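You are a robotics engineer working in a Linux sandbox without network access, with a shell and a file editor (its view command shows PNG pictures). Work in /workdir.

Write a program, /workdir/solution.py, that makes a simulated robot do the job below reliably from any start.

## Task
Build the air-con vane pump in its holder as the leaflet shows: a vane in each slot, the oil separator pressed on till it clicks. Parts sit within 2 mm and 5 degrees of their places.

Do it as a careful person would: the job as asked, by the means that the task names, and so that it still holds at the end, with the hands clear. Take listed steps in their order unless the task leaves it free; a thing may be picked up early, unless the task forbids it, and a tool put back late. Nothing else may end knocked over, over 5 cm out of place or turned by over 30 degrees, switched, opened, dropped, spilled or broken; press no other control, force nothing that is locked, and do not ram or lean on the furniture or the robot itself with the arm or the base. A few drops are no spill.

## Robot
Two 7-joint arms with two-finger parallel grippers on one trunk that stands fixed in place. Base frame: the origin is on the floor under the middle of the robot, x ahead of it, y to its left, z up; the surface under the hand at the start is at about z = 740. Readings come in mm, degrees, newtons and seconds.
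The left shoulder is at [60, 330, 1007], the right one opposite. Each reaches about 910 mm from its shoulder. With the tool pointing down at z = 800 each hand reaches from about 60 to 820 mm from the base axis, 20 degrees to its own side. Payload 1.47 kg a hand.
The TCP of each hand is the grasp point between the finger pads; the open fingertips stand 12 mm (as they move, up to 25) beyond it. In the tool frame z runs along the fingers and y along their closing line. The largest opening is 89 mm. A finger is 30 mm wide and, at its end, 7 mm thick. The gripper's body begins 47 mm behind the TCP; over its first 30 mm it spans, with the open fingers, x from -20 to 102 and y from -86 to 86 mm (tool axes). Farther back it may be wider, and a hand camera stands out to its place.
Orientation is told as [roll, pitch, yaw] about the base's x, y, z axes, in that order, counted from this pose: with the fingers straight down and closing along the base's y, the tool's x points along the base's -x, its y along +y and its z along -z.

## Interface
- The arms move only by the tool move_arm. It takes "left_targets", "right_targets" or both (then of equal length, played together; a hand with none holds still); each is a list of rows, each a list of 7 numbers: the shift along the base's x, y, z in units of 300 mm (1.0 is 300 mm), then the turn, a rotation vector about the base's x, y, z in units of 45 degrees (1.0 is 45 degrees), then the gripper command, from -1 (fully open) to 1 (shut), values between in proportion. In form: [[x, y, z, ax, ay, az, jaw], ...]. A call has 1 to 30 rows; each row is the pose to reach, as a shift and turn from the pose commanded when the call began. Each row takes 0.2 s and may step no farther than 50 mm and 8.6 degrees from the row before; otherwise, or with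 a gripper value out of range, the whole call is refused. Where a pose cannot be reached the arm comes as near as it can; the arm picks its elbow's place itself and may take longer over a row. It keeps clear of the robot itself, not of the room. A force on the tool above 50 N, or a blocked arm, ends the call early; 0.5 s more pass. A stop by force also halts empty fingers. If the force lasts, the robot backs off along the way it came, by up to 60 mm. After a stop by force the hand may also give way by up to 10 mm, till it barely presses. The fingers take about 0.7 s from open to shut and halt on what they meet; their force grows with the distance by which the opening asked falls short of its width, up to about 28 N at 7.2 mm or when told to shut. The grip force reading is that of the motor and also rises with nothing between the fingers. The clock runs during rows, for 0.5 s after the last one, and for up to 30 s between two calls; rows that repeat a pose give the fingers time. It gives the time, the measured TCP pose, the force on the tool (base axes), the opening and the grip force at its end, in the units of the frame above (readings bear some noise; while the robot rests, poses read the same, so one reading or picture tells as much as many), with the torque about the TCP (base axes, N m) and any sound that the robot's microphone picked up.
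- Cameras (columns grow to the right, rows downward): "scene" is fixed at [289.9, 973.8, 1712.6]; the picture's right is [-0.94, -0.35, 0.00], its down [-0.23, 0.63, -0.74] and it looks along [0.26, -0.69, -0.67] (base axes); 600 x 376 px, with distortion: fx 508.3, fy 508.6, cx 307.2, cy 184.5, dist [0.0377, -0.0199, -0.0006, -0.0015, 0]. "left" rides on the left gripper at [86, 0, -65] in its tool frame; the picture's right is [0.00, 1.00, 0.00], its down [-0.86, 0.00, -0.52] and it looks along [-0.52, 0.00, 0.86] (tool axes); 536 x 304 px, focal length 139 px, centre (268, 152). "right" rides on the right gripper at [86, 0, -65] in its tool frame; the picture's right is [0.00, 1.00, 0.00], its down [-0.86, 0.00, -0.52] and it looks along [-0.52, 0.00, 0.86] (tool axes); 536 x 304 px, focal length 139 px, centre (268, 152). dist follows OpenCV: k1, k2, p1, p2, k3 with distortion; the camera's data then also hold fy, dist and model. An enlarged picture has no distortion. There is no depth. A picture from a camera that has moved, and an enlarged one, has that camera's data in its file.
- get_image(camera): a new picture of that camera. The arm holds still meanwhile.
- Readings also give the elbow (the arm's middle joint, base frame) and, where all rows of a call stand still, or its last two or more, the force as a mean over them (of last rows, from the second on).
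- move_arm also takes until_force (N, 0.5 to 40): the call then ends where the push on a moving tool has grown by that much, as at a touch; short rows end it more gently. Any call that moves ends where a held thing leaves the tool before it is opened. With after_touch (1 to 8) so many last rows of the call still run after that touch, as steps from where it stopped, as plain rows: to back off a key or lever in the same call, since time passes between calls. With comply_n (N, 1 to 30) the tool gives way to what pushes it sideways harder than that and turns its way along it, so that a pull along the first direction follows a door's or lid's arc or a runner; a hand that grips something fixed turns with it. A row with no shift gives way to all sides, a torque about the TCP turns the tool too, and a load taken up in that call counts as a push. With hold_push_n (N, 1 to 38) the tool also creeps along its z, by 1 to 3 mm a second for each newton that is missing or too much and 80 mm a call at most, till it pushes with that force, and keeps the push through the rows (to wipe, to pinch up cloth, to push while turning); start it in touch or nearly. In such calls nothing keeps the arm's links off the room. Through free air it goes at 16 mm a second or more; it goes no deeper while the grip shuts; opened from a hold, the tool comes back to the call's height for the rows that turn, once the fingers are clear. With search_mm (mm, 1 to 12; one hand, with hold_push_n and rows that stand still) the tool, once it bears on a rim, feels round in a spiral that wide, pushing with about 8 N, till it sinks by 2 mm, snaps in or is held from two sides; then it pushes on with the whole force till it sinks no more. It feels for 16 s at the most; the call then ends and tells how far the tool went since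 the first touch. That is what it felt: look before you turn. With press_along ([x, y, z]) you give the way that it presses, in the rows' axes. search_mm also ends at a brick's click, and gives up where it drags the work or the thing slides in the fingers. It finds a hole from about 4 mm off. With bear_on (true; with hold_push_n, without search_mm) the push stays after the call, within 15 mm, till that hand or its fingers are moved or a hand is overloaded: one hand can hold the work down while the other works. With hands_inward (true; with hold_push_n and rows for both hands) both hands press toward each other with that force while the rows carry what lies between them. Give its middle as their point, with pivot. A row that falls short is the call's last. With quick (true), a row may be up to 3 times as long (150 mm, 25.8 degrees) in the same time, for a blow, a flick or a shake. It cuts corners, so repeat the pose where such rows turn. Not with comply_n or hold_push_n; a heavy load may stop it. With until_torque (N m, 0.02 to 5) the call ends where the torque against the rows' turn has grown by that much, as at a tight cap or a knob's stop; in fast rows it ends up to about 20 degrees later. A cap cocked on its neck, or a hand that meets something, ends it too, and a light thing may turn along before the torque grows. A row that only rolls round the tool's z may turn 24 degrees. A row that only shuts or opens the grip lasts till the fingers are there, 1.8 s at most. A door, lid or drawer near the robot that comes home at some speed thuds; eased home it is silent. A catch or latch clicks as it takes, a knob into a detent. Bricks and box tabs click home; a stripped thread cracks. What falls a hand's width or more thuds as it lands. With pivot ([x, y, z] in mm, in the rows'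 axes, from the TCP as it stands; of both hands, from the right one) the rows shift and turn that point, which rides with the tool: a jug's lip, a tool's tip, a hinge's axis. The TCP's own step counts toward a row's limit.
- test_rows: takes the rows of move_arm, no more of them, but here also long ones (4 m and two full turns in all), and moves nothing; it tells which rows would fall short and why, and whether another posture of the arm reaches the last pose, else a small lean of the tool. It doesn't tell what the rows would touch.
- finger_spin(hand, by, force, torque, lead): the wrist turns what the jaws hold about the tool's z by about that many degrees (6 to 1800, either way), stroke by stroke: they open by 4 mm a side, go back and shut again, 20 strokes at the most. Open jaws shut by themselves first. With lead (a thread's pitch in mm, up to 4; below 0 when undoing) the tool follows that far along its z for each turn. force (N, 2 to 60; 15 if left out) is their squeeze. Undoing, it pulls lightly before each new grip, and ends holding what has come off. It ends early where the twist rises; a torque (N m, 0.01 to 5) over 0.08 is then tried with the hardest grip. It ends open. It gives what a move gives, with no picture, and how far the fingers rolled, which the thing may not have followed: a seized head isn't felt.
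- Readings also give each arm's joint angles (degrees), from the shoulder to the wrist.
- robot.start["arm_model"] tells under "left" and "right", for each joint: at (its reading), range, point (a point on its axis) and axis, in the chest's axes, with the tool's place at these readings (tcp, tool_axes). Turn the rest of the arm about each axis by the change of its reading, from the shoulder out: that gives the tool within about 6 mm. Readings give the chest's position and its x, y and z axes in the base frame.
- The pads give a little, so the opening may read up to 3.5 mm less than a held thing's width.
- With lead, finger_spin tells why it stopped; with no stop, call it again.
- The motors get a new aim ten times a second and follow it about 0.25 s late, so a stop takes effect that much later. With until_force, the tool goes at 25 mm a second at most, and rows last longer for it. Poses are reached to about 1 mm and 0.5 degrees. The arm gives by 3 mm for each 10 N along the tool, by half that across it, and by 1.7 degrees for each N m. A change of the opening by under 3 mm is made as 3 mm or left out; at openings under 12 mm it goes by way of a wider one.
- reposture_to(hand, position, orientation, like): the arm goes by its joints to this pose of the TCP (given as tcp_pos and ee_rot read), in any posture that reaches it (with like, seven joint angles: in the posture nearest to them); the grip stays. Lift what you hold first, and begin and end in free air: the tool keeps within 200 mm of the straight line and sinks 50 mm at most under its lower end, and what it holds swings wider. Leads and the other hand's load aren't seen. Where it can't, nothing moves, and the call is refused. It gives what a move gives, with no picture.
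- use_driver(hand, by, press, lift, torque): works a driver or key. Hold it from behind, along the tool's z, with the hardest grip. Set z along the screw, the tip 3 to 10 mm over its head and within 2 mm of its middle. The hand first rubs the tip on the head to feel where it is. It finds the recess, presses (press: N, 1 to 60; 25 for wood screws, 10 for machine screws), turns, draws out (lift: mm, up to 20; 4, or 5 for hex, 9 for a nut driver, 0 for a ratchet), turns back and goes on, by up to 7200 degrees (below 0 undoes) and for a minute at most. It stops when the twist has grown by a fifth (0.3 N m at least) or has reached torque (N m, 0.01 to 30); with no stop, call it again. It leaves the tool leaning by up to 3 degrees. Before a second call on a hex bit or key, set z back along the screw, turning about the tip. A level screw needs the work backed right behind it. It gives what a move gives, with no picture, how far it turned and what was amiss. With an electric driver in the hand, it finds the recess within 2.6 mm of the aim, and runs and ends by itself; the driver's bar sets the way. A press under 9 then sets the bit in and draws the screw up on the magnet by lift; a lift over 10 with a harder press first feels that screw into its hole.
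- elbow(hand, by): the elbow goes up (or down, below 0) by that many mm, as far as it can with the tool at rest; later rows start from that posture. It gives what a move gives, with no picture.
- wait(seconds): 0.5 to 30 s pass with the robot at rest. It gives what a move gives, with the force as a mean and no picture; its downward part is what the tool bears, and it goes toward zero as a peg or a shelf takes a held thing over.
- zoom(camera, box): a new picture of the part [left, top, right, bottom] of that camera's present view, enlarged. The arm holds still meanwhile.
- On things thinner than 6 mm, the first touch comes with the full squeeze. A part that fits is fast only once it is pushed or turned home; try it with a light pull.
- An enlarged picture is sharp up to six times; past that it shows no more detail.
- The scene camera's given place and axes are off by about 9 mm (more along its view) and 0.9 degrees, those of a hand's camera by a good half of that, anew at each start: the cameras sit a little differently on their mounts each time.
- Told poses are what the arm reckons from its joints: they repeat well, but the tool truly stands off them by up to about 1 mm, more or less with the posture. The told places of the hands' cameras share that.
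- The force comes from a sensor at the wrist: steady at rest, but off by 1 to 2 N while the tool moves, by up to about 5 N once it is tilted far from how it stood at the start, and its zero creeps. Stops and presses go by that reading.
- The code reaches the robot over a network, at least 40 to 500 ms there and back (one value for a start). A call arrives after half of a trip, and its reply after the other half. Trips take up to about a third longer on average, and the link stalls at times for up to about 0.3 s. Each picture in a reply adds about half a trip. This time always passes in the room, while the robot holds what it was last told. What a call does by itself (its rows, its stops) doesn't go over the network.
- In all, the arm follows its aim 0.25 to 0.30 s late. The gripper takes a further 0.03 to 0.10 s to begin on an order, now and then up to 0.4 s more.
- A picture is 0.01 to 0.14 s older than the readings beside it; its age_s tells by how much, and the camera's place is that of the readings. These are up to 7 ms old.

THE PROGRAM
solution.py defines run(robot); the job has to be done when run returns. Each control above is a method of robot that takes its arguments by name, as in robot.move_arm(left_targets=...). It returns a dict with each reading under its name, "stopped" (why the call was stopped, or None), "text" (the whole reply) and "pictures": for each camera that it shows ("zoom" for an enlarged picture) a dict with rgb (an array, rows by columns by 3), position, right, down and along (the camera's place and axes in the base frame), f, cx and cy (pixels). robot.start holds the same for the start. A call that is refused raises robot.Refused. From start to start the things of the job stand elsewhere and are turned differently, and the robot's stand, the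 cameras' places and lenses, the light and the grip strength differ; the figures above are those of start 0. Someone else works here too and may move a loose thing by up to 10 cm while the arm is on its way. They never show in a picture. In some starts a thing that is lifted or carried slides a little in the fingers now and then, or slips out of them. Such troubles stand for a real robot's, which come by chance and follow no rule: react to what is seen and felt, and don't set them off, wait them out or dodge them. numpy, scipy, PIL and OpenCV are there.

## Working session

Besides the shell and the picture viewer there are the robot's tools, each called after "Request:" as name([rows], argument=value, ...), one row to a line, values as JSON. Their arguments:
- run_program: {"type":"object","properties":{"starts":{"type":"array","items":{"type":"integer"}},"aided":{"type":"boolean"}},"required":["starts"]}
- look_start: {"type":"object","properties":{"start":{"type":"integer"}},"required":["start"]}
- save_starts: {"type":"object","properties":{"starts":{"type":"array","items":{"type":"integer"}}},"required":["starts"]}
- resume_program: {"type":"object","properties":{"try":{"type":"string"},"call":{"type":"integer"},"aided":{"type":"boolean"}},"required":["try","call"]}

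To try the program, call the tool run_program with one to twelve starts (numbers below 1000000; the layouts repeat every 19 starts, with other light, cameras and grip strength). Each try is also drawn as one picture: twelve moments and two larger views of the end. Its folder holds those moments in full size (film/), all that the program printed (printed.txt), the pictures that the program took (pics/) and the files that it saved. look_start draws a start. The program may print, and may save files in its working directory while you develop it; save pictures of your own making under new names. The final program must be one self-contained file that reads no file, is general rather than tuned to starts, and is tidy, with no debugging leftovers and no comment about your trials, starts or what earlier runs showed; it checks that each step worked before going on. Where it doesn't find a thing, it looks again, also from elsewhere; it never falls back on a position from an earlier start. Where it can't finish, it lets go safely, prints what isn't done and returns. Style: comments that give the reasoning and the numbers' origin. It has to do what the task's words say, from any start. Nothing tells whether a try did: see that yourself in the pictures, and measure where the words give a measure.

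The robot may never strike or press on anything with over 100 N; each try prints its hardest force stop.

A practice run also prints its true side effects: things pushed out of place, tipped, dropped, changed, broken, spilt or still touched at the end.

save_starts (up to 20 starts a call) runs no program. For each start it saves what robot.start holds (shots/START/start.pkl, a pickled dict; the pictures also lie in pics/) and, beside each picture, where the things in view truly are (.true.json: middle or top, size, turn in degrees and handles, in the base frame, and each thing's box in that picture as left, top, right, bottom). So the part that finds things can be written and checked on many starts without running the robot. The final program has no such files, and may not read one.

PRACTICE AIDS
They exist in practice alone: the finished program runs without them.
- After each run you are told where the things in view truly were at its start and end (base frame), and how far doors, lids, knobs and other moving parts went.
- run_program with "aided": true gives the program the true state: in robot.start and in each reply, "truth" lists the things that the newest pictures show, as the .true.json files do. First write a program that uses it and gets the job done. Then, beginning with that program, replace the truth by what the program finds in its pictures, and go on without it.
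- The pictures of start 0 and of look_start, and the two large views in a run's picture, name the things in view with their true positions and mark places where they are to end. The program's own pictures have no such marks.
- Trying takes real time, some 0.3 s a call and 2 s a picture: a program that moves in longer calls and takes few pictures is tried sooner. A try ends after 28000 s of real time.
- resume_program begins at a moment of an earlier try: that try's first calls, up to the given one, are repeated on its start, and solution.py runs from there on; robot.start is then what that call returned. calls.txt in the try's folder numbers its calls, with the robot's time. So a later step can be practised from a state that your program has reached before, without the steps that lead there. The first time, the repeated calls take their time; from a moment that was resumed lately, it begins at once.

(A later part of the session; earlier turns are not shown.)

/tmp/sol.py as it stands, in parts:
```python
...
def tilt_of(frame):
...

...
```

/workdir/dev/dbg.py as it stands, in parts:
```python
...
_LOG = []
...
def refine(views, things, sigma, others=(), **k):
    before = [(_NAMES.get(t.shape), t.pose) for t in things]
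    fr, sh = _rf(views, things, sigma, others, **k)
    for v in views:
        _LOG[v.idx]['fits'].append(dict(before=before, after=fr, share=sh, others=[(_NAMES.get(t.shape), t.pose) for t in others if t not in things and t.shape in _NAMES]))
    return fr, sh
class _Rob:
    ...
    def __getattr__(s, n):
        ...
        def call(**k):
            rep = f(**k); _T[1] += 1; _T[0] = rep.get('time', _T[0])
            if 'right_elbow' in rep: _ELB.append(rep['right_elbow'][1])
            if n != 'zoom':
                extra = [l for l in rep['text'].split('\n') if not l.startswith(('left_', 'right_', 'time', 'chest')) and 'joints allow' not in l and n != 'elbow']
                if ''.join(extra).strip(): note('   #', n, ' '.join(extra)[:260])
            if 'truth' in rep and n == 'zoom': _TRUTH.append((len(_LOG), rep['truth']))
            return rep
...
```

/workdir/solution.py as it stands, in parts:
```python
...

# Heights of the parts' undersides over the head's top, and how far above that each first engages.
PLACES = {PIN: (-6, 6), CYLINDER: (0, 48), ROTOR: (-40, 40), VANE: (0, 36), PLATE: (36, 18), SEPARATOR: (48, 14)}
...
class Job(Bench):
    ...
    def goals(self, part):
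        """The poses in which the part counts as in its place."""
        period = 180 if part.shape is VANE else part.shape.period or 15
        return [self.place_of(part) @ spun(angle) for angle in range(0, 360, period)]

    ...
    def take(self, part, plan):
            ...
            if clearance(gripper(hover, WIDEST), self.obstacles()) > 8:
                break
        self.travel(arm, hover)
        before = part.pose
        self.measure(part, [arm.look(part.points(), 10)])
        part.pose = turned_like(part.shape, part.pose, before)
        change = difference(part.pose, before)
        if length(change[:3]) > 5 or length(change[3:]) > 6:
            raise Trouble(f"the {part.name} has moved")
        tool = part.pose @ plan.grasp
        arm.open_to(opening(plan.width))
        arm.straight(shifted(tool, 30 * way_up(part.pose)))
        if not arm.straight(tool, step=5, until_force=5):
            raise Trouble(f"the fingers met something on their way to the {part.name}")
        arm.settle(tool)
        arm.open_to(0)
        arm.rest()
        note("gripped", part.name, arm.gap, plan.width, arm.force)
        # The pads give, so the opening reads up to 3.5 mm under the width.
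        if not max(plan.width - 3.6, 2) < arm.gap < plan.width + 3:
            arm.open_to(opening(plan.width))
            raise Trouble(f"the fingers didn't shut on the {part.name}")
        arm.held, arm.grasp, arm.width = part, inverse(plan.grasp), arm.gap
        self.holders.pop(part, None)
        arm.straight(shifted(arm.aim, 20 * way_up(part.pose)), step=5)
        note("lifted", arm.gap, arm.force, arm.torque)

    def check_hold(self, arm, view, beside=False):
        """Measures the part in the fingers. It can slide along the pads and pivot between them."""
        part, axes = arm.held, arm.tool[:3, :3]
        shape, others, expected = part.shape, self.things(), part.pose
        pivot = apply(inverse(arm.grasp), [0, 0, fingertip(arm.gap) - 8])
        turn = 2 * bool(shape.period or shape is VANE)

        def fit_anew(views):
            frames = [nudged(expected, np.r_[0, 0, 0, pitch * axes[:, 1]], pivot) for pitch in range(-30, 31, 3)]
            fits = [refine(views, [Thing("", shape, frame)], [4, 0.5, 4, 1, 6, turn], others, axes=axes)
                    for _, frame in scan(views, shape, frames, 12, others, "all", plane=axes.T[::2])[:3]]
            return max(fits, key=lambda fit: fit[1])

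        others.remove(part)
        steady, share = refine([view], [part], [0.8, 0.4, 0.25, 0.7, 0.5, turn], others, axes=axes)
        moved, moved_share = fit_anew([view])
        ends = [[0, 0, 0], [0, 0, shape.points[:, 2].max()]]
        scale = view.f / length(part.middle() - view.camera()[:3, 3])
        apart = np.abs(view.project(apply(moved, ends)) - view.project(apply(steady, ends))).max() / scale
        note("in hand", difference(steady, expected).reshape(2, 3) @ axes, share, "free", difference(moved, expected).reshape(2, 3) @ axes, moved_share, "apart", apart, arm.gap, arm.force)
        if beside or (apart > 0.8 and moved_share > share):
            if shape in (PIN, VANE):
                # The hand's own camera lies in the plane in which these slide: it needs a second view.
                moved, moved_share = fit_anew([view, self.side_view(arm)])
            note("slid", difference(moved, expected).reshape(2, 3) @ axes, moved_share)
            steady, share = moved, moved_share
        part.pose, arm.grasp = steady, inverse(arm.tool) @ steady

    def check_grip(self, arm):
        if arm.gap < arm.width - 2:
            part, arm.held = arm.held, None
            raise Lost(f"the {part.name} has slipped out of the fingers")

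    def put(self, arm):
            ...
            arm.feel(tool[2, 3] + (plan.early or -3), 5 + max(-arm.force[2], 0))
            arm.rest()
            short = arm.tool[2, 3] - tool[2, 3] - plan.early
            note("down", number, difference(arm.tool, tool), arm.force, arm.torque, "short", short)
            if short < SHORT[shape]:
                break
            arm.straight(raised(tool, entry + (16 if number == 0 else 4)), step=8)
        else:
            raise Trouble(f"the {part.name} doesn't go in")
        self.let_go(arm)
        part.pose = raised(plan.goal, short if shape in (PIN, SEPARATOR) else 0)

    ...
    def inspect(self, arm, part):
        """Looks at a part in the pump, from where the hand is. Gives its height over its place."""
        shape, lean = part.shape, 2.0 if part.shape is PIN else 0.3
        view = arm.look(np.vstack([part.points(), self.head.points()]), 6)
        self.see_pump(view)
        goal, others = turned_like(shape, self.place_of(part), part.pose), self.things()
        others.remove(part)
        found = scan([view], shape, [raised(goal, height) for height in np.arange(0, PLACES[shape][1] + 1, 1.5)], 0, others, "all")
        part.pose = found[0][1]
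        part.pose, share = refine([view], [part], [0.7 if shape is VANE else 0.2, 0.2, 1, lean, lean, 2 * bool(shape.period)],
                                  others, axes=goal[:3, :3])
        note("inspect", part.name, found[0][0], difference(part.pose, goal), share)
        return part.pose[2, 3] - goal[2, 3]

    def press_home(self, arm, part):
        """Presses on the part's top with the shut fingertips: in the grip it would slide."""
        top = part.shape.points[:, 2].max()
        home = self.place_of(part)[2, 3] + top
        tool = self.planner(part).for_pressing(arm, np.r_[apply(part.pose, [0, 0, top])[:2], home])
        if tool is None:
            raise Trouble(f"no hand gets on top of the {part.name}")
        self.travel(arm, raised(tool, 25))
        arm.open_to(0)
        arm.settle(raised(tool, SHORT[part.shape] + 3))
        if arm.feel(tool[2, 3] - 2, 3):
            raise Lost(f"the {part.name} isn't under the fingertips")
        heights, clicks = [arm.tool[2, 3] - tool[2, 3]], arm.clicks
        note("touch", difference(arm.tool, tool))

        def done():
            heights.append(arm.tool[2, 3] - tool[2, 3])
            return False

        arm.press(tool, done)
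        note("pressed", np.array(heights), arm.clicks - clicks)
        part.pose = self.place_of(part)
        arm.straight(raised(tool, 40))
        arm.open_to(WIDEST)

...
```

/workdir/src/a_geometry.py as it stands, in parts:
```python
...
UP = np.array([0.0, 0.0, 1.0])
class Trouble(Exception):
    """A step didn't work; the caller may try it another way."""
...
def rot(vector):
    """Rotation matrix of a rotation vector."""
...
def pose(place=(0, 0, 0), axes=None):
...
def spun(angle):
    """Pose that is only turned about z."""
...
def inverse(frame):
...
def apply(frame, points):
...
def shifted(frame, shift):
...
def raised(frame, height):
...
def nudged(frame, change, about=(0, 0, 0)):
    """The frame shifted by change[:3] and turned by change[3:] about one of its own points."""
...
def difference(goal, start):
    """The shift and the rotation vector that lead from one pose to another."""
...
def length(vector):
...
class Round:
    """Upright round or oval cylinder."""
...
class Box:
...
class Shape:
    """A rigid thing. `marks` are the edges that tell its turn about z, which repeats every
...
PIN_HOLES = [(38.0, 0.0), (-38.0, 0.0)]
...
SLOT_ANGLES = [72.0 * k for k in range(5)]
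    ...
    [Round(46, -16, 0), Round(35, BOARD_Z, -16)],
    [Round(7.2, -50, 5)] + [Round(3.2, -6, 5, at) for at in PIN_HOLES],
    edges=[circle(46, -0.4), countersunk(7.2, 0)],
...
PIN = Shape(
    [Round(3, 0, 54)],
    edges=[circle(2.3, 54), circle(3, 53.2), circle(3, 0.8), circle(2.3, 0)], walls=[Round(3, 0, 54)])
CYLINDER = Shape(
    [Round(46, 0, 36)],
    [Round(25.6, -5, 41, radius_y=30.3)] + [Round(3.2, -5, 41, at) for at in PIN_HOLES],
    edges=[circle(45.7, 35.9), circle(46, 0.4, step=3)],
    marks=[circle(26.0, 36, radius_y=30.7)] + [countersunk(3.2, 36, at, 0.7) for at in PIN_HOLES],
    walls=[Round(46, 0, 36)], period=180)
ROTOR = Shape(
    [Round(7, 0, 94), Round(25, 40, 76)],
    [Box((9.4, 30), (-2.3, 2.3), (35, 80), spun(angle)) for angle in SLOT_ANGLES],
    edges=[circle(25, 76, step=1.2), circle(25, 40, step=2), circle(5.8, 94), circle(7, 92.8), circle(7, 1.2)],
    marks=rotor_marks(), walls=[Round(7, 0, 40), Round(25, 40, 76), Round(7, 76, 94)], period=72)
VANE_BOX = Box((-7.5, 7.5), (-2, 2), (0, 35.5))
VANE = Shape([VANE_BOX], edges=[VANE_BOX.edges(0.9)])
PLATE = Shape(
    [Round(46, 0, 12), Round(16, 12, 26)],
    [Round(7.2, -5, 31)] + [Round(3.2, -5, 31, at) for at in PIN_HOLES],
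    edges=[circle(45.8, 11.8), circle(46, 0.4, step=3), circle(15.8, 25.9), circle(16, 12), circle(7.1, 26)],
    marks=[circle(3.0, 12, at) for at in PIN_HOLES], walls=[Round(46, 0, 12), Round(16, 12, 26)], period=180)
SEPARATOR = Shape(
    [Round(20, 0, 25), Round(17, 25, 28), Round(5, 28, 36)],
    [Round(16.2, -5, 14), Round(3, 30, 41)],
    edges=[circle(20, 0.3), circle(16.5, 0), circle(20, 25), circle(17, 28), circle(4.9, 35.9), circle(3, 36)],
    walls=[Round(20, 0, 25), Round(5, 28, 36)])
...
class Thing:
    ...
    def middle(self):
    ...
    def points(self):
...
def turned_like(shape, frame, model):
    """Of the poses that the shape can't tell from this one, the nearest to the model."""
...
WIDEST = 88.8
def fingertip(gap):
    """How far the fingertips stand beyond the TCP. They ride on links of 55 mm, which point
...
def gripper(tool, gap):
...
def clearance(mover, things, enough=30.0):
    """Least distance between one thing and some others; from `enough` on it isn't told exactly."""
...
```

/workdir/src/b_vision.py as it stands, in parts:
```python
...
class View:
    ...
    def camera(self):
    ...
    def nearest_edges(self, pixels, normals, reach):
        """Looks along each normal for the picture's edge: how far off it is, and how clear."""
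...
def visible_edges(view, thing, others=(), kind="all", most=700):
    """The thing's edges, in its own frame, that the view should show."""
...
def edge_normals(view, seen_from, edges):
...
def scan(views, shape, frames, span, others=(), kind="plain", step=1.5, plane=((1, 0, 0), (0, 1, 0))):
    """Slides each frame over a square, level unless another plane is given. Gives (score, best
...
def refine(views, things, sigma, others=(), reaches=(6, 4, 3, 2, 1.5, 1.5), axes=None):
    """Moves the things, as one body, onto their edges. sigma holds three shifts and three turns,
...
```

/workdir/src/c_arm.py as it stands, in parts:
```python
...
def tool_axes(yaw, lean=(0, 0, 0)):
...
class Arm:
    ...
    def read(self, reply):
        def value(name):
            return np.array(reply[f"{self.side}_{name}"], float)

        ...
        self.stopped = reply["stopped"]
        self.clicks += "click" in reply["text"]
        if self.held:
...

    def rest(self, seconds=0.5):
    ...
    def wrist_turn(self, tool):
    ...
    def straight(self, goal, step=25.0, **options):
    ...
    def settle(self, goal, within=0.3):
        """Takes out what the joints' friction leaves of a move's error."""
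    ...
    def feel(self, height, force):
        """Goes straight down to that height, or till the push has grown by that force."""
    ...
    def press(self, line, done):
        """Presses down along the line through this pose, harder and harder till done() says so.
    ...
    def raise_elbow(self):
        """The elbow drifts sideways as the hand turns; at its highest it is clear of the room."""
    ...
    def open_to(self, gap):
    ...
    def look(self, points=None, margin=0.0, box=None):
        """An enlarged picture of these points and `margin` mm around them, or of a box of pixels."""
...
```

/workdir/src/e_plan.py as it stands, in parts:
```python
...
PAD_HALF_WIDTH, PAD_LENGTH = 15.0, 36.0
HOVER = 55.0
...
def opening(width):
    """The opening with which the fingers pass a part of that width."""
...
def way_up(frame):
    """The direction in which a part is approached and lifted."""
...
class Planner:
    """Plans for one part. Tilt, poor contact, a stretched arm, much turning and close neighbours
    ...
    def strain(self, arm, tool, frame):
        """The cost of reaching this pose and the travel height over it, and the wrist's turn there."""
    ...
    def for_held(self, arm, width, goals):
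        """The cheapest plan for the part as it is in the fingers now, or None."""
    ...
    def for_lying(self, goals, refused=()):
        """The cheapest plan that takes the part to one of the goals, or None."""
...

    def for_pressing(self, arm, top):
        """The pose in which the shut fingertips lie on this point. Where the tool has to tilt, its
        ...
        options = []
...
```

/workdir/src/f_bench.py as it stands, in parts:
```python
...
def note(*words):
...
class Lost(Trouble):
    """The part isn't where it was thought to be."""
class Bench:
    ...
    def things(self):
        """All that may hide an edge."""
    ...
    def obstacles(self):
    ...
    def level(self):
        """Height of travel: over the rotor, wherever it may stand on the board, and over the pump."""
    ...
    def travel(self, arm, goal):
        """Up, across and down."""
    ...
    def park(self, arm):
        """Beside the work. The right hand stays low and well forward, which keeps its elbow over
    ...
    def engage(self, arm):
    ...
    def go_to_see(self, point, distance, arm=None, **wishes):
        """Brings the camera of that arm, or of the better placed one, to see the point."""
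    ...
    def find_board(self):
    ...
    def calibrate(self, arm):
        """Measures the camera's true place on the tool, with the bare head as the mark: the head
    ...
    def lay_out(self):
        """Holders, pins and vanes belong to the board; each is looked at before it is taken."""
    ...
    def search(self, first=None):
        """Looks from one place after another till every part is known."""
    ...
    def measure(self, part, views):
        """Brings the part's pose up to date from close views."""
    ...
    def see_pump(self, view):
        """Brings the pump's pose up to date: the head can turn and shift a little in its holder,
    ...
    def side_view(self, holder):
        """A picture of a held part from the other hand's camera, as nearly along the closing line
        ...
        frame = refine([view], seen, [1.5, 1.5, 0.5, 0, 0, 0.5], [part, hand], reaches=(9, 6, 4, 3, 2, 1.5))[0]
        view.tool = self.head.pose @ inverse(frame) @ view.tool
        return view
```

View /workdir/dev/a.png

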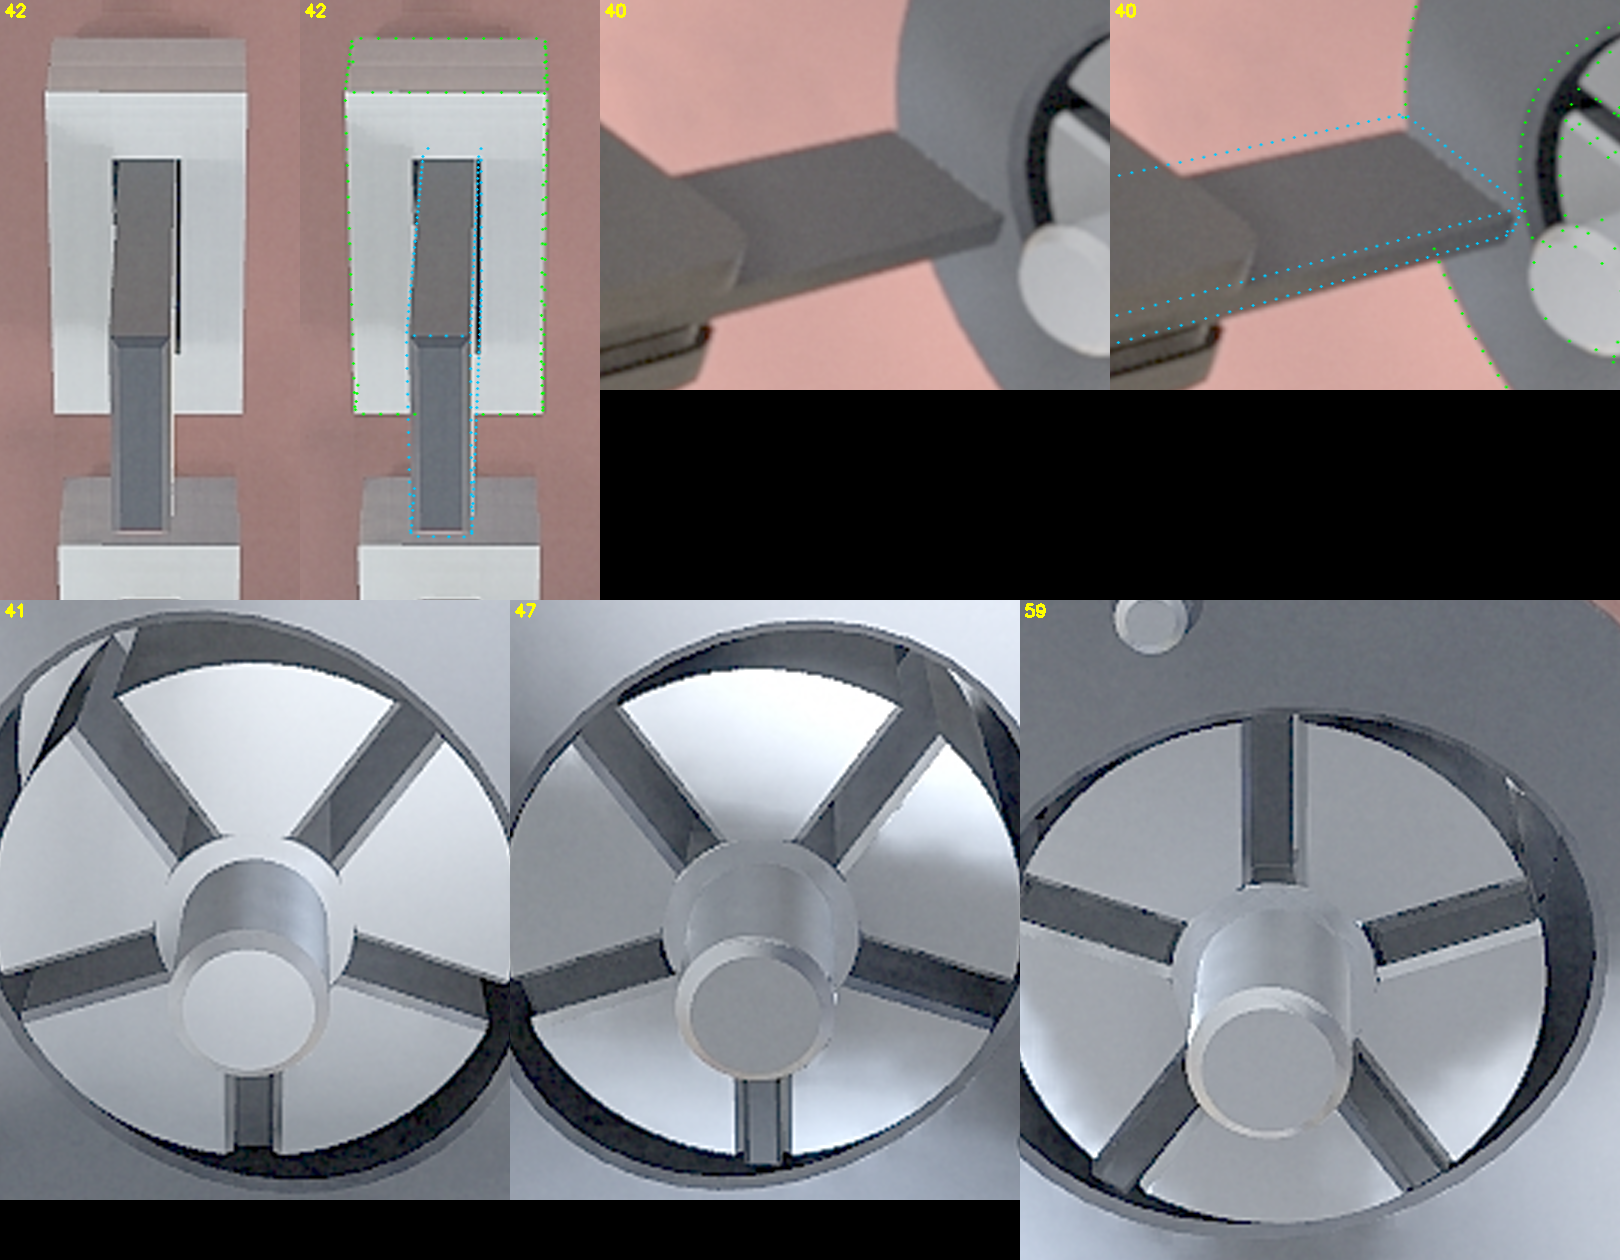

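```bash
cd /workdir; python3 - <<'E'
p='src/a_geometry.py';s=open(p).read()
s=s.replace("[Round(3.2, -6, 5, at) for at in PIN_HOLES]","[Round(3.2, -9, 5, at) for at in PIN_HOLES]")
s=s.replace('''VANE = Shape([VANE_BOX], edges=[VANE_BOX.edges(0.9)])
''','''VANE = Shape([VANE_BOX], edges=[Box((-7.35, 7.35), (-1.9, 1.9), (0.2, 35.3)).edges(0.9)])
''')
open(p,'w').write(s)

p='src/c_arm.py';s=open(p).read()
s=s.replace('''self.clicks += "click" in reply["text"]''','''self.clicks += any(sound in reply["text"] for sound in ("snap", "click"))''')
open(p,'w').write(s)

p='src/b_vision.py';s=open(p).read()
s+='''

def confirmed(view, frame, edges):
    """The share of these edges that the picture shows just where they should be."""
    if not len(edges):
        return 0.0
    pixels, normals = edge_normals(view, inverse(view.camera()) @ frame, edges)
    offset, clear = view.nearest_edges(pixels, normals, 2)
    return float(np.mean(clear * (np.abs(offset) < 2)))
'''
open(p,'w').write(s)

p='src/e_plan.py';s=open(p).read()
s=s[:s.index("    def for_pressing(")]+'''    def for_pressing(self, top):
        """(hand, pose) in which the shut fingertips lie on this point, or None. Where the tool has
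        to tilt, its lowest edge goes 1.5 mm past the point, so that it can't slip off. The nearer
        shoulder presses harder."""
        options = []
        for arm, yaw, tilt in itertools.product(self.arms, range(0, 360, 15), (0, 8, -8, 16, -16)):
            axes = tool_axes(yaw) @ rot([0, tilt, 0])
            tool = pose(top - axes @ [-np.sign(tilt) * (PAD_HALF_WIDTH - 1.5), 0, fingertip(0)], axes)
            cost, turn = self.strain(arm, tool, self.part.pose)
            cost += abs(tilt) + 0.03 * abs(turn - arm.wrist_turn(arm.tool)) + 3 * arm.parked + 0.2 * length(top - arm.shoulder)
            options.append((cost, arm, tool))
        for cost, arm, tool in sorted(options, key=lambda option: option[0]):
            if cost < np.inf and clearance(gripper(raised(tool, 3), 0), self.others) > 1.5:
                return arm, tool
        return None
'''
open(p,'w').write(s)

p='src/f_bench.py';s=open(p).read()
s=s.replace('''        view.tool = self.head.pose @ inverse(frame) @ view.tool
''','''        view.tool = self.head.pose @ inverse(frame) @ view.tool
        note("side", difference(frame, self.head.pose))
''')
open(p,'w').write(s)

p='dev/dbg.py';s=open(p).read()
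s=s.replace("_LOG[v.idx]['fits'].append(","_LOG[v.idx]['tool2'] = v.tool\n        _LOG[v.idx]['fits'].append(")
s=s.replace("l.startswith(('left_', 'right_', 'time', 'chest'))","l.startswith(('left_', 'right_', 'time', 'chest', 'stops so far')) and 'changed by as much' not in l")
open(p,'w').write(s)
E
cat > src/g_job.py <<'E'


# ------------------------------------------------------------------------------------------------
# The job
# ------------------------------------------------------------------------------------------------

# Heights of the parts' undersides over the head's top, and how far above that each first engages.
PLACES = {PIN: (-9, 9), CYLINDER: (0, 45), ROTOR: (-40, 40), VANE: (0, 36), PLATE: (36, 18), SEPARATOR: (48, 14)}
# How far above its place a part may still be when it is let go. The press fits grip before they
# are home: a pin from 6.6 mm on, the separator from 8 mm at the most.
SHORT = {PIN: 8.0, CYLINDER: 2.5, ROTOR: 2.5, VANE: 1.5, PLATE: 2.0, SEPARATOR: 10.0}
# Where a part that meets a rim is tried next: shifts along the tool's x and y, and a turn.
PECKS = [(0, 0, 0), (1.3, 0, 0), (-1.3, 0, 0), (0, 1, 0), (0, -1, 0), (0, 0, 2.5), (0, 0, -2.5)]


class Job(Bench):
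    def place_of(self, part):
        frame = self.head.pose @ pose([0, 0, PLACES[part.shape][0]])
        if part.shape is PIN:
            return frame @ pose([*PIN_HOLES[self.pins.index(part)], 0])
        if part.shape is ROTOR:
            # One slot points along the bore's long axis, as in the leaflet.
            return frame @ spun(-90)
        if part.shape is VANE:
            # Against the slot's inner end a vane is 17 mm from the axis; the bore leaves it 1.4 mm or more.
            return self.rotor.pose @ spun(SLOT_ANGLES[self.vanes.index(part)]) @ pose([17.8, 0, 40])
        return frame

    def goals(self, part):
        """The poses in which the part counts as in its place."""
        period = 180 if part.shape is VANE else part.shape.period or 15
        return [self.place_of(part) @ spun(angle) for angle in range(0, 360, period)]

    def in_pump(self, part):
        """Whether the part stands in line with its place, engaged."""
        offset = apply(inverse(self.place_of(part)), part.pose[:3, 3])
        return length(offset[:2]) < 4 and -4 < offset[2] < PLACES[part.shape][1] and tilt_of(part.pose) < 10

    def planner(self, part):
        return Planner(self.arms, part, self.obstacles(), self.level())

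    # Taking

    def fetch(self, part):
        if part not in self.holders:
            arm = self.go_to_see(part.middle(), 190)
            self.measure(part, [arm.look(part.points(), 14)])
        plan = self.planner(part).for_lying(self.goals(part))
        if plan is None:
            raise Trouble(f"no hand can take the {part.name} as it lies")
        note("plan", part.name, plan.arm.side, plan.grasp[:3, 3], 180 - tilt_of(plan.grasp), plan.early)
        self.take(part, plan)

    def take(self, part, plan):
        arm = plan.arm
        self.engage(arm)
        arm.open_to(WIDEST)
        tool = part.pose @ plan.grasp
        for height in np.arange(HOVER, 140, 15):
            hover = shifted(tool, height * way_up(part.pose))
            if clearance(gripper(hover, WIDEST), self.obstacles()) > 8:
                break
        self.travel(arm, hover)
        before = part.pose
        self.measure(part, [arm.look(part.points(), 10)])
        part.pose = turned_like(part.shape, part.pose, before)
        change = difference(part.pose, before)
        if length(change[:3]) > 5 or length(change[3:]) > 6:
            raise Trouble(f"the {part.name} has moved")
        tool = part.pose @ plan.grasp
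        arm.open_to(opening(plan.width))
        arm.straight(shifted(tool, 25 * way_up(part.pose)))
        if not arm.straight(tool, step=5, until_force=5):
            raise Trouble(f"the fingers met something on their way to the {part.name}")
        arm.settle(tool)
        arm.open_to(0)
        arm.rest()
        note("gripped", part.name, arm.gap, plan.width, arm.force)
        # The pads give, so the opening reads up to 3.5 mm under the width.
        if not max(plan.width - 3.6, 2) < arm.gap < plan.width + 3:
            arm.open_to(opening(plan.width))
            raise Trouble(f"the fingers didn't shut on the {part.name}")
        arm.held, arm.grasp, arm.width = part, inverse(plan.grasp), arm.gap
        self.holders.pop(part, None)
        arm.straight(shifted(arm.aim, 20 * way_up(part.pose)), step=5)
        note("lifted", arm.gap, arm.force, arm.torque)

    # Carrying

    def check_grip(self, arm):
        if arm.gap < arm.width - 2.5:
            part, arm.held = arm.held, None
            raise Lost(f"the {part.name} has slipped out of the fingers")

    def check_hold(self, arm, doubt):
        """Measures the part in the fingers. It can slide along the pads and pivot between them."""
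        self.check_grip(arm)
        part = arm.held
        view = arm.look(part.points(), 12)
        shape, expected, axes = part.shape, part.pose, arm.tool[:3, :3]
        others = [thing for thing in self.things() if thing is not part]
        pivot = apply(inverse(arm.grasp), [0, 0, fingertip(arm.gap) - 8])
        turn = 2 * bool(shape.period)

        def fit_anew(views):
            frames = [nudged(expected, np.r_[0, 0, 0, pitch * axes[:, 1]], pivot) for pitch in range(-30, 31, 3)]
            fits = [refine(views, [Thing("", shape, frame)], [4, 0.3, 4, 0.5, 6, turn], others, axes=axes)
                    for _, frame in scan(views, shape, frames, 12, others, "all", plane=axes.T[::2])[:3]]
            return max(fits, key=lambda fit: fit[1])

        part.pose, share = refine([view], [part], [0.8, 0.3, 0.25, 0.5, 0.5, turn], others, axes=axes)
        note("in hand", (difference(part.pose, expected).reshape(2, 3) @ axes).ravel(), share, arm.gap, arm.force)
        if shape in (PIN, VANE):
            # The hand's camera lies in the plane in which these slide. It shows whether both ends
            # are still in place; where they have gone takes a view from the side.
            edges = visible_edges(view, part, others)
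            edges = edges[np.abs(edges[:, 3:] @ part.pose[:3, :3].T @ axes[:, 1]) > 0.7]
            ends = [confirmed(view, part.pose, edges[(edges[:, 2] > shape.middle[2]) == top]) for top in (False, True)]
            note("ends", np.array(ends))
            if doubt or min(ends) < 0.25 or length(difference(part.pose, expected)[:3]) > 1.3:
                part.pose, share = fit_anew([view, self.side_view(arm)])
                note("slid", (difference(part.pose, expected).reshape(2, 3) @ axes).ravel(), share)
        else:
            moved, moved_share = fit_anew([view])
            note("free", (difference(moved, expected).reshape(2, 3) @ axes).ravel(), moved_share)
            if moved_share > share + 0.06:
                part.pose, share = moved, moved_share
                note("slid")
        arm.grasp = inverse(arm.tool) @ part.pose

    def plan_held(self, arm, goals):
        plan = self.planner(arm.held).for_held(arm, arm.width, goals)
        if plan is None:
            raise Trouble(f"the {arm.held.name} can't be put in as it is held")
        return plan

    def put(self, arm, doubt):
        part = arm.held
        shape, entry = part.shape, PLACES[part.shape][1]
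        plan = self.plan_held(arm, self.goals(part))
        hover = raised(plan.goal, entry + 14) @ plan.grasp
        # Beside the pump, the part shows against the board and doesn't hide the pump.
        shifts = ([-75, 0, 0], [-40, 90, 0], [-40, -90, 0], [0, 105, 0], [0, -105, 0], [0, 0, 0])
        asides = [shifted(hover, hover[:3, :3] @ shift * [1, 1, 0] + 15 * UP) for shift in shifts]
        self.travel(arm, max(asides, key=arm.reaches))
        self.check_hold(arm, doubt)
        if shape in (CYLINDER, PLATE):
            self.see_pump(arm.look(self.head.points(), 25))
        plan = self.plan_held(arm, self.goals(part))
        self.travel(arm, raised(plan.goal, entry + 14) @ plan.grasp)
        if shape not in (CYLINDER, PLATE):
            self.see_pump(arm.look(self.head.points(), 14))
        goal = turned_like(shape, self.place_of(part), plan.goal)
        across = (goal @ plan.grasp)[:3, 1]
        for along, aside, turn in PECKS if doubt else PECKS[:1]:
            self.check_grip(arm)
            tool = nudged(goal, np.r_[along * np.cross(across, -UP) + aside * across, turn * UP]) @ plan.grasp
            arm.settle(raised(tool, entry + 3))
            arm.feel(tool[2, 3] + (plan.early or -3), 6 + max(-arm.force[2], 0))
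            short = arm.tool[2, 3] - tool[2, 3] - plan.early
            note("down", difference(arm.tool, tool), arm.force, arm.torque, "short", short)
            self.check_grip(arm)
            if short < SHORT[shape]:
                break
            arm.straight(raised(tool, entry + 4), step=8)
        else:
            raise Trouble(f"the {part.name} doesn't go in")
        if shape is VANE:
            self.seat_vane(arm, -self.place_of(part)[:3, 0])
        self.let_go(arm)
        part.pose = raised(goal, short if shape in (PIN, SEPARATOR) else 0)

    def seat_vane(self, arm, inward):
        """Slides the vane to the inner end of its slot. That it stops there shows that it is in."""
        before = arm.force
        for _ in range(3):
            arm.straight(shifted(arm.aim, 1.2 * inward))
            note("inward", (arm.force - before) @ inward)
            if (before - arm.force) @ inward > 1.3:
                return
        raise Trouble(f"the {arm.held.name} isn't in its slot")

    def let_go(self, arm):
        arm.open_to(opening(arm.width))
        arm.held = None
        arm.straight(raised(arm.aim, HOVER), step=12)
        arm.open_to(WIDEST)

    # In the pump

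    def inspect(self, arm, part):
        """Looks at a part in the pump, from where the hand is. Gives its height over its place."""
        shape, lean = part.shape, 2.0 if part.shape is PIN else 0.3
        view = arm.look(np.vstack([part.points(), self.head.points()]), 6)
        self.see_pump(view)
        goal = turned_like(shape, self.place_of(part), part.pose)
        others = [thing for thing in self.things() if thing is not part]
        heights = [raised(goal, height) for height in np.arange(0, PLACES[shape][1] + 1, 1.5)]
        part.pose = scan([view], shape, heights, 0, others, "all")[0][1]
        part.pose, share = refine([view], [part], [0.7 if shape is VANE else 0.2, 0.2, 1, lean, lean, 2 * bool(shape.period)],
                                  others, axes=goal[:3, :3])
        note("inspect", part.name, difference(part.pose, goal), share)
        if share < 0.45:
            raise Lost(f"the {part.name} isn't in its place")
        return part.pose[2, 3] - goal[2, 3]

    def press_home(self, part):
        """Presses on the part's top with the shut fingertips: in the grip it would slide."""
        shape, top = part.shape, [0, 0, part.shape.solids[-1].top if part.shape is not VANE else 35.5]
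        place = apply(self.place_of(part), top)
        found = self.planner(part).for_pressing(place)
        if found is None:
            raise Trouble(f"no hand gets on top of the {part.name}")
        arm, tool = found
        self.engage(arm)
        self.travel(arm, raised(tool, 40))
        height = self.inspect(arm, part)
        tool = shifted(tool, (apply(part.pose, top) - place) * [1, 1, 0])
        arm.open_to(0)
        arm.settle(raised(tool, height + 5))
        if arm.feel(tool[2, 3] - 2, 3):
            raise Lost(f"the {part.name} isn't under the fingertips")
        heights, clicks = [arm.tool[2, 3] - tool[2, 3]], arm.clicks
        note("touch", difference(arm.tool, tool))

        def home():
            heights.append(arm.tool[2, 3] - tool[2, 3])
            if shape is SEPARATOR:
                return arm.clicks > clicks
            return heights[-1] < 1.2 and heights[-2] - heights[-1] < 0.4

        pressed = arm.press(tool, home)
        note("pressed", np.array(heights), arm.clicks - clicks)
        arm.straight(raised(tool, 40))
        arm.open_to(WIDEST)
        if not pressed:
            raise Trouble(f"the {part.name} doesn't go home")
        part.pose = turned_like(shape, self.place_of(part), part.pose)
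        return arm

    def check_seat(self, part):
        arm = next(arm for arm in self.arms if not arm.parked)
        if part.shape in (PIN, SEPARATOR):
            arm = self.press_home(part)
        height = self.inspect(arm, part)
        if height > (6 if part.shape is VANE else 2.5):
            raise Trouble(f"the {part.name} stands proud")
        if part.shape in (PIN, VANE):
            part.pose = turned_like(part.shape, self.place_of(part), part.pose)
        self.fitted.append(part)

    # The order of work

    def fit(self, part):
        """Takes step after step, each chosen from what was last seen and felt, till the part sits."""
        setbacks, last_place, doubt = 0, None, False
        while part not in self.fitted:
            holder = next((arm for arm in self.arms if arm.held), None)
            try:
                if holder:
                    doubt, again = True, doubt
                    self.put(holder, again)
                elif part.pose is None:
                    self.search(last_place)
                    if part.pose is None:
                        raise Trouble(f"the {part.name} isn't to be seen")
                elif self.in_pump(part):
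                    self.check_seat(part)
                else:
                    doubt = False
                    self.fetch(part)
            except Trouble as trouble:
                note("TROUBLE", trouble)
                setbacks += 1
                if setbacks > 3:
                    raise
                if isinstance(trouble, Lost):
                    self.holders.pop(part, None)
                    last_place, part.pose = part.middle(), None

    def build(self):
        self.right.raise_elbow()
        self.find_board()
        self.head.pose = self.site
        for arm in self.arms:
            self.calibrate(arm)
        self.lay_out()
        self.search()
        for part in self.parts:
            self.fit(part)
        for arm in self.arms:
            self.park(arm)


def run(robot):
    Job(robot).build()
E
dev/build.sh dev/dbg.py; python3 -c "import solution"; rm -f log.txt
```

```text
(no output)
```

Request:
run_program(starts=[39,40,42,43,45,47])

```text
start 39: the program ran to its end; ended at 274 s after 150 calls; force stops 0; side effects: none; picture: runs/012_start39/film.png
truly, at the start (base frame, mm): dowel pin middle [627.0, 205.0, 779.0], turned -90.0 degrees; dowel pin middle [682.0, 205.0, 779.0], turned -90.0 degrees; oval-bore cylinder middle [735.0, 358.0, 770.0], turned 78.0 degrees; slotted rotor middle [844.0, 243.0, 799.0], turned 30.0 degrees; sliding vane middle [647.0, -10.0, 770.0], turned -90.0 degrees; sliding vane middle [647.0, -48.0, 770.0], turned -90.0 degrees; sliding vane middle [647.0, -86.0, 770.0], turned -90.0 degrees; sliding vane middle [647.0, -124.0, 770.0], turned -90.0 degrees; sliding vane middle [647.0, -162.0, 770.0], turned -90.0 degrees; compressor rear plate middle [819.0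, -8.0, 765.0], turned -149.0 degrees; oil separator middle [614.0, -252.0, 758.0], turned 45.0 degrees; compressor front head middle [697.0, 90.0, 776.0], turned -90.0 degrees
truly, at the end (base frame, mm): dowel pin middle [554.0, 114.0, 749.0], turned -94.0 degrees; dowel pin middle [735.0, 90.0, 816.0], turned -105.0 degrees; oval-bore cylinder middle [735.0, 358.0, 770.0], turned 78.0 degrees; slotted rotor middle [844.0, 243.0, 799.0], turned 30.0 degrees; sliding vane middle [647.0, -10.0, 770.0], turned -90.0 degrees; sliding vane middle [647.0, -48.0, 770.0], turned -90.0 degrees; sliding vane middle [647.0, -86.0, 770.0], turned -90.0 degrees; sliding vane middle [647.0, -124.0, 770.0], turned -90.0 degrees; sliding vane middle [647.0, -162.0, 770.0], turned -90.0 degrees; compressor rear plate middle [819.0, -8.0, 765.0], turned -149.0 degrees; oil separator middle [614.0, -252.0, 758.0], turned 45.0 degrees; compressor front head middle [697.0, 90.0, 776.0], turned -90.0 degrees; red work board middle [727.0, 90.0, 766.0], turned -90.0 degrees
le "solution.py", line 1648, in run
    _run(_Rob(robot))
    ~~~~^^^^^^^^^^^^^
  File "solution.py", line 1601, in run
    Job(robot).build()
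    ~~~~~~~~~~~~~~~~^^
  File "solution.py", line 1595, in build
    self.fit(part)
    ~~~~~~~~^^^^^^
  File "solution.py", line 1576, in fit
    self.fetch(part)
    ~~~~~~~~~~^^^^^^
  File "solution.py", line 1355, in fetch
    raise Trouble(f"no hand can take the {part.name} as it lies")
<run_path>.Trouble: no hand can take the dowel pin 2 as it lies

start 40: the program ran to its end; ended at 497 s after 287 calls; force stops 0; side effects: vp vane3 is still touched; picture: runs/012_start40/film.png
truly, at the start (base frame, mm): dowel pin middle [527.0, 205.0, 779.0], turned -90.0 degrees; dowel pin middle [582.0, 205.0, 779.0], turned -90.0 degrees; oval-bore cylinder middle [469.0, 128.0, 768.0], turned 27.0 degrees; slotted rotor middle [747.0, 177.0, 799.0], turned -129.0 degrees; sliding vane middle [547.0, -10.0, 770.0], turned -90.0 degrees; sliding vane middle [547.0, -48.0, 770.0], turned -90.0 degrees; sliding vane middle [547.0, -86.0, 770.0], turned -90.0 degrees; sliding vane middle [547.0, -124.0, 770.0], turned -90.0 degrees; sliding vane middle [547.0, -162.0, 770.0], turned -90.0 degrees; compressor rear plate middle [474.0, -192.0, 763.0], turned 173.0 degrees; oil separator middle [666.0, -200.0, 765.0], turned 28.0 degrees; compressor front head middle [597.0, 90.0, 776.0], turned -90.0 degrees; red work board middle [627.0, 90.0, 766.0], turned -90.0 degrees
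truly, at the end (base frame, mm): dowel pin middle [635.0, 90.0, 816.0], turned -106.0 degrees; oval-bore cylinder middle [597.0, 91.0, 816.0], turned 89.0 degrees; slotted rotor middle [596.0, 91.0, 805.0], turned -163.0 degrees; sliding vane middle [613.0, 85.0, 816.0], turned -19.0 degrees; sliding vane middle [607.0, 104.0, 816.0], turned -127.0 degrees; sliding vane middle [543.0, 167.0, 881.0], turned -55.0 degrees; sliding vane middle [547.0, -124.0, 770.0], turned -90.0 degrees; sliding vane middle [547.0, -162.0, 770.0], turned -90.0 degrees; compressor rear plate middle [474.0, -192.0, 763.0], turned 173.0 degrees; oil separator middle [666.0, -200.0, 765.0], turned 28.0 degrees; compressor front head middle [597.0, 91.0, 776.0], turned -90.0 degrees; red work board middle [627.0, 90.0, 766.0], turned -90.0 degrees; vane pump leaflet middle [896.0, 95.0, 873.0], turned -89.0 degrees
1, in run
    Job(robot).build()
    ~~~~~~~~~~~~~~~~^^
  File "solution.py", line 1595, in build
    self.fit(part)
    ~~~~~~~~^^^^^^
  File "solution.py", line 1567, in fit
    self.put(holder, again)
    ~~~~~~~~^^^^^^^^^^^^^^^
  File "solution.py", line 1445, in put
    plan = self.plan_held(arm, self.goals(part))
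  File "solution.py", line 1439, in plan_held
    raise Trouble(f"the {arm.held.name} can't be put in as it is held")
<run_path>.Trouble: the vane 3 can't be put in as it is held

start 42: the program ran to its end; ended at 672 s after 471 calls; force stops 0; side effects: none; picture: runs/012_start42/film.png
truly, at the start (base frame, mm): dowel pin middle [627.0, 205.0, 779.0], turned -90.0 degrees; dowel pin middle [682.0, 205.0, 779.0], turned -90.0 degrees; oval-bore cylinder middle [556.0, 34.0, 766.0], turned -137.0 degrees; slotted rotor middle [564.0, 267.0, 787.0], turned -141.0 degrees; sliding vane middle [647.0, -10.0, 770.0], turned -90.0 degrees; sliding vane middle [647.0, -48.0, 770.0], turned -90.0 degrees; sliding vane middle [647.0, -86.0, 770.0], turned -90.0 degrees; sliding vane middle [647.0, -124.0, 770.0], turned -90.0 degrees; sliding vane middle [647.0, -162.0, 770.0], turned -90.0 degrees; compressor rear plate middle [730.0, -77.0, 765.0], turned -66.0 degrees; oil separator middle [645.0, -212.0, 758.0], turned -56.0 degrees; compressor front head middle [697.0, 90.0, 776.0], turned -90.0 degrees; red work board middle [727.0, 90.0, 766.0], turned -90.0 degrees
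truly, at the end (base frame, mm): dowel pin middle [659.0, 91.0, 816.0], turned -105.0 degrees; oval-bore cylinder middle [698.0, 90.0, 816.0], turned -90.0 degrees; slotted rotor middle [697.0, 90.0, 805.0], turned -163.0 degrees; sliding vane middle [714.0, 85.0, 816.0], turned -19.0 degrees; sliding vane middle [708.0, 104.0, 816.0], turned -127.0 degrees; sliding vane middle [688.0, 104.0, 816.0], turned -55.0 degrees; sliding vane middle [680.0, 85.0, 816.0], turned -163.0 degrees; sliding vane middle [697.0, 73.0, 816.0], turned -91.0 degrees; compressor rear plate middle [697.0, 90.0, 847.0], turned -91.0 degrees; oil separator middle [697.0, 90.0, 864.0], turned -72.0 degrees; compressor front head middle [697.0, 90.0, 776.0], turned -90.0 degrees

start 43: the program ran to its end; ended at 458 s after 265 calls; force stops 0; side effects: none; picture: runs/012_start43/film.png
truly, at the start (base frame, mm): dowel pin middle [577.0, 105.0, 779.0], turned -90.0 degrees; dowel pin middle [632.0, 105.0, 779.0], turned -90.0 degrees; oval-bore cylinder middle [776.0, 234.0, 770.0], turned 91.0 degrees; slotted rotor middle [510.0, 83.0, 787.0], turned 116.0 degrees; sliding vane middle [597.0, -110.0, 770.0], turned -90.0 degrees; sliding vane middle [597.0, -148.0, 770.0], turned -90.0 degrees; sliding vane middle [597.0, -186.0, 770.0], turned -90.0 degrees; sliding vane middle [597.0, -224.0, 770.0], turned -90.0 degrees; sliding vane middle [597.0, -262.0, 770.0], turned -90.0 degrees; compressor rear plate middle [546.0, -341.0, 753.0], turned -73.0 degrees; oil separator middle [552.0, -210.0, 770.0], turned 132.0 degrees; compressor front head middle [647.0, -10.0, 776.0], turned -90.0 degrees; red work board middle [677.0, -10.0, 766.0], turned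 -90.0 degrees
truly, at the end (base frame, mm): dowel pin middle [577.0, 105.0, 779.0], turned -90.0 degrees; dowel pin middle [686.0, -10.0, 816.0], turned -89.0 degrees; oval-bore cylinder middle [776.0, 234.0, 770.0], turned 91.0 degrees; slotted rotor middle [510.0, 83.0, 787.0], turned 116.0 degrees; sliding vane middle [597.0, -110.0, 770.0], turned -90.0 degrees; sliding vane middle [597.0, -148.0, 770.0], turned -90.0 degrees; sliding vane middle [597.0, -186.0, 770.0], turned -90.0 degrees; sliding vane middle [597.0, -224.0, 770.0], turned -90.0 degrees; sliding vane middle [597.0, -262.0, 770.0], turned -90.0 degrees; compressor rear plate middle [546.0, -341.0, 753.0], turned -73.0 degrees; oil separator middle [552.0, -210.0, 770.0], turned 132.0 degrees; compressor front head middle [647.0, -9.0, 776.0], turned -89.0 degrees; red work board middle [677.0, -10.0, 766.0], turned -90.0 degrees; yellow patch lead middle [605.0, 740.0, 742.0]; vane pump leaflet middle [942.0, -10.0, 873.0], turned -90.0 degrees; yellow banana plug middle [738.0, 714.0, 746.0], turned 90.0 degrees
Traceback (most recent call last):
  File "solution.py", line 1648, in run
    _run(_Rob(robot))
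    ~~~~^^^^^^^^^^^^^
  File "solution.py", line 1601, in run
    Job(robot).build()
    ~~~~~~~~~~~~~~~~^^
  File "solution.py", line 1595, in build
    self.fit(part)
    ~~~~~~~~^^^^^^
  File "solution.py", line 1571, in fit
    raise Trouble(f"the {part.name} isn't to be seen")
<run_path>.Trouble: the dowel pin 1 isn't to be seen

start 45: the program ran to its end; ended at 335 s after 217 calls; force stops 0; side effects: none; picture: runs/012_start45/film.png
truly, at the start (base frame, mm): dowel pin middle [527.0, 55.0, 779.0], turned -90.0 degrees; dowel pin middle [582.0, 55.0, 779.0], turned -90.0 degrees; oval-bore cylinder middle [547.0, 187.0, 770.0], turned -144.0 degrees; slotted rotor middle [613.0, -179.0, 799.0], turned 48.0 degrees; sliding vane middle [547.0, -160.0, 770.0], turned -90.0 degrees; sliding vane middle [547.0, -198.0, 770.0], turned -90.0 degrees; sliding vane middle [547.0, -236.0, 770.0], turned -90.0 degrees; sliding vane middle [547.0, -274.0, 770.0], turned -90.0 degrees; sliding vane middle [547.0, -312.0, 770.0], turned -90.0 degrees; compressor rear plate middle [588.0, -397.0, 753.0], turned -133.0 degrees; oil separator middle [715.0, -216.0, 770.0], turned -88.0 degrees; compressor front head middle [597.0, -60.0, 776.0], turned -90.0 degrees; red work board middle [627.0, -60.0, 766.0], turned -90.0 degrees
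truly, at the end (base frame, mm): dowel pin middle [527.0, 55.0, 779.0], turned -90.0 degrees; dowel pin middle [635.0, -60.0, 822.0], turned -105.0 degrees; oval-bore cylinder middle [547.0, 187.0, 770.0], turned -144.0 degrees; slotted rotor middle [613.0, -179.0, 799.0], turned 48.0 degrees; sliding vane middle [547.0, -160.0, 770.0], turned -90.0 degrees; sliding vane middle [547.0, -198.0, 770.0], turned -90.0 degrees; sliding vane middle [547.0, -236.0, 770.0], turned -90.0 degrees; sliding vane middle [547.0, -274.0, 770.0], turned -90.0 degrees; sliding vane middle [547.0, -312.0, 770.0], turned -90.0 degrees; compressor rear plate middle [588.0, -397.0, 753.0], turned -133.0 degrees; oil separator middle [715.0, -216.0, 770.0], turned -88.0 degrees; compressor front head middle [597.0, -60.0, 776.0], turned -90.0 degrees; red work board middle [627.0, -60.0, 766.0], turned -90.0 degrees; yellow patch lead middle [555.0, 690.0, 742.0]; vane pump leaflet middle [893.0, -55.0, 873.0], turned -89.0 degrees; yellow banana plug middle [688.0, 664.0, 746.0], turned 90.0 degrees
robot).build()
    ~~~~~~~~~~~~~~~~^^
  File "solution.py", line 1595, in build
    self.fit(part)
    ~~~~~~~~^^^^^^
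  File "solution.py", line 1576, in fit
    self.fetch(part)
    ~~~~~~~~~~^^^^^^
  File "solution.py", line 1352, in fetch
    self.measure(part, [arm.look(part.points(), 14)])
    ~~~~~~~~~~~~^^^^^^^^^^^^^^^^^^^^^^^^^^^^^^^^^^^^^
  File "solution.py", line 1260, in measure
    raise Lost(f"the {part.name} isn't where it was")
<run_path>.Lost: the dowel pin 1 isn't where it was

start 47: the program ran to its end; ended at 470 s after 294 calls; force stops 0; side effects: none; picture: runs/012_start47/film.png
truly, at the start (base frame, mm): dowel pin middle [627.0, 255.0, 779.0], turned -90.0 degrees; dowel pin middle [682.0, 255.0, 779.0], turned -90.0 degrees; oval-bore cylinder middle [690.0, 362.0, 770.0], turned 137.0 degrees; slotted rotor middle [825.0, 347.0, 799.0], turned 126.0 degrees; sliding vane middle [647.0, 40.0, 770.0], turned -90.0 degrees; sliding vane middle [647.0, 2.0, 770.0], turned -90.0 degrees; sliding vane middle [647.0, -36.0, 770.0], turned -90.0 degrees; sliding vane middle [647.0, -74.0, 770.0], turned -90.0 degrees; sliding vane middle [647.0, -112.0, 770.0], turned -90.0 degrees; compressor rear plate middle [727.0, -200.0, 753.0], turned -120.0 degrees; oil separator middle [538.0, 21.0, 758.0], turned -48.0 degrees; compressor front head middle [697.0, 140.0, 776.0], turned -90.0 degrees
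truly, at the end (base frame, mm): dowel pin middle [627.0, 255.0, 779.0], turned -89.0 degrees; dowel pin middle [735.0, 140.0, 816.0], turned -105.0 degrees; oval-bore cylinder middle [690.0, 362.0, 770.0], turned 137.0 degrees; slotted rotor middle [825.0, 347.0, 799.0], turned 126.0 degrees; sliding vane middle [647.0, 40.0, 770.0], turned -90.0 degrees; sliding vane middle [647.0, 2.0, 770.0], turned -90.0 degrees; sliding vane middle [647.0, -36.0, 770.0], turned -90.0 degrees; sliding vane middle [647.0, -74.0, 770.0], turned -90.0 degrees; sliding vane middle [647.0, -112.0, 770.0], turned -90.0 degrees; compressor rear plate middle [727.0, -200.0, 753.0], turned -120.0 degrees; oil separator middle [538.0, 21.0, 758.0], turned -48.0 degrees; compressor front head middle [696.0, 140.0, 776.0], turned -90.0 degrees; red work board middle [727.0, 140.0, 766.0], turned -90.0 degrees; vane pump leaflet middle [996.0, 151.0, 873.0], turned -92.0 degrees
Traceback (most recent call last):
  File "solution.py", line 1648, in run
    _run(_Rob(robot))
    ~~~~^^^^^^^^^^^^^
  File "solution.py", line 1601, in run
    Job(robot).build()
    ~~~~~~~~~~~~~~~~^^
  File "solution.py", line 1595, in build
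    self.fit(part)
    ~~~~~~~~^^^^^^
  File "solution.py", line 1571, in fit
    raise Trouble(f"the {part.name} isn't to be seen")
<run_path>.Trouble: the dowel pin 2 isn't to be seen
```

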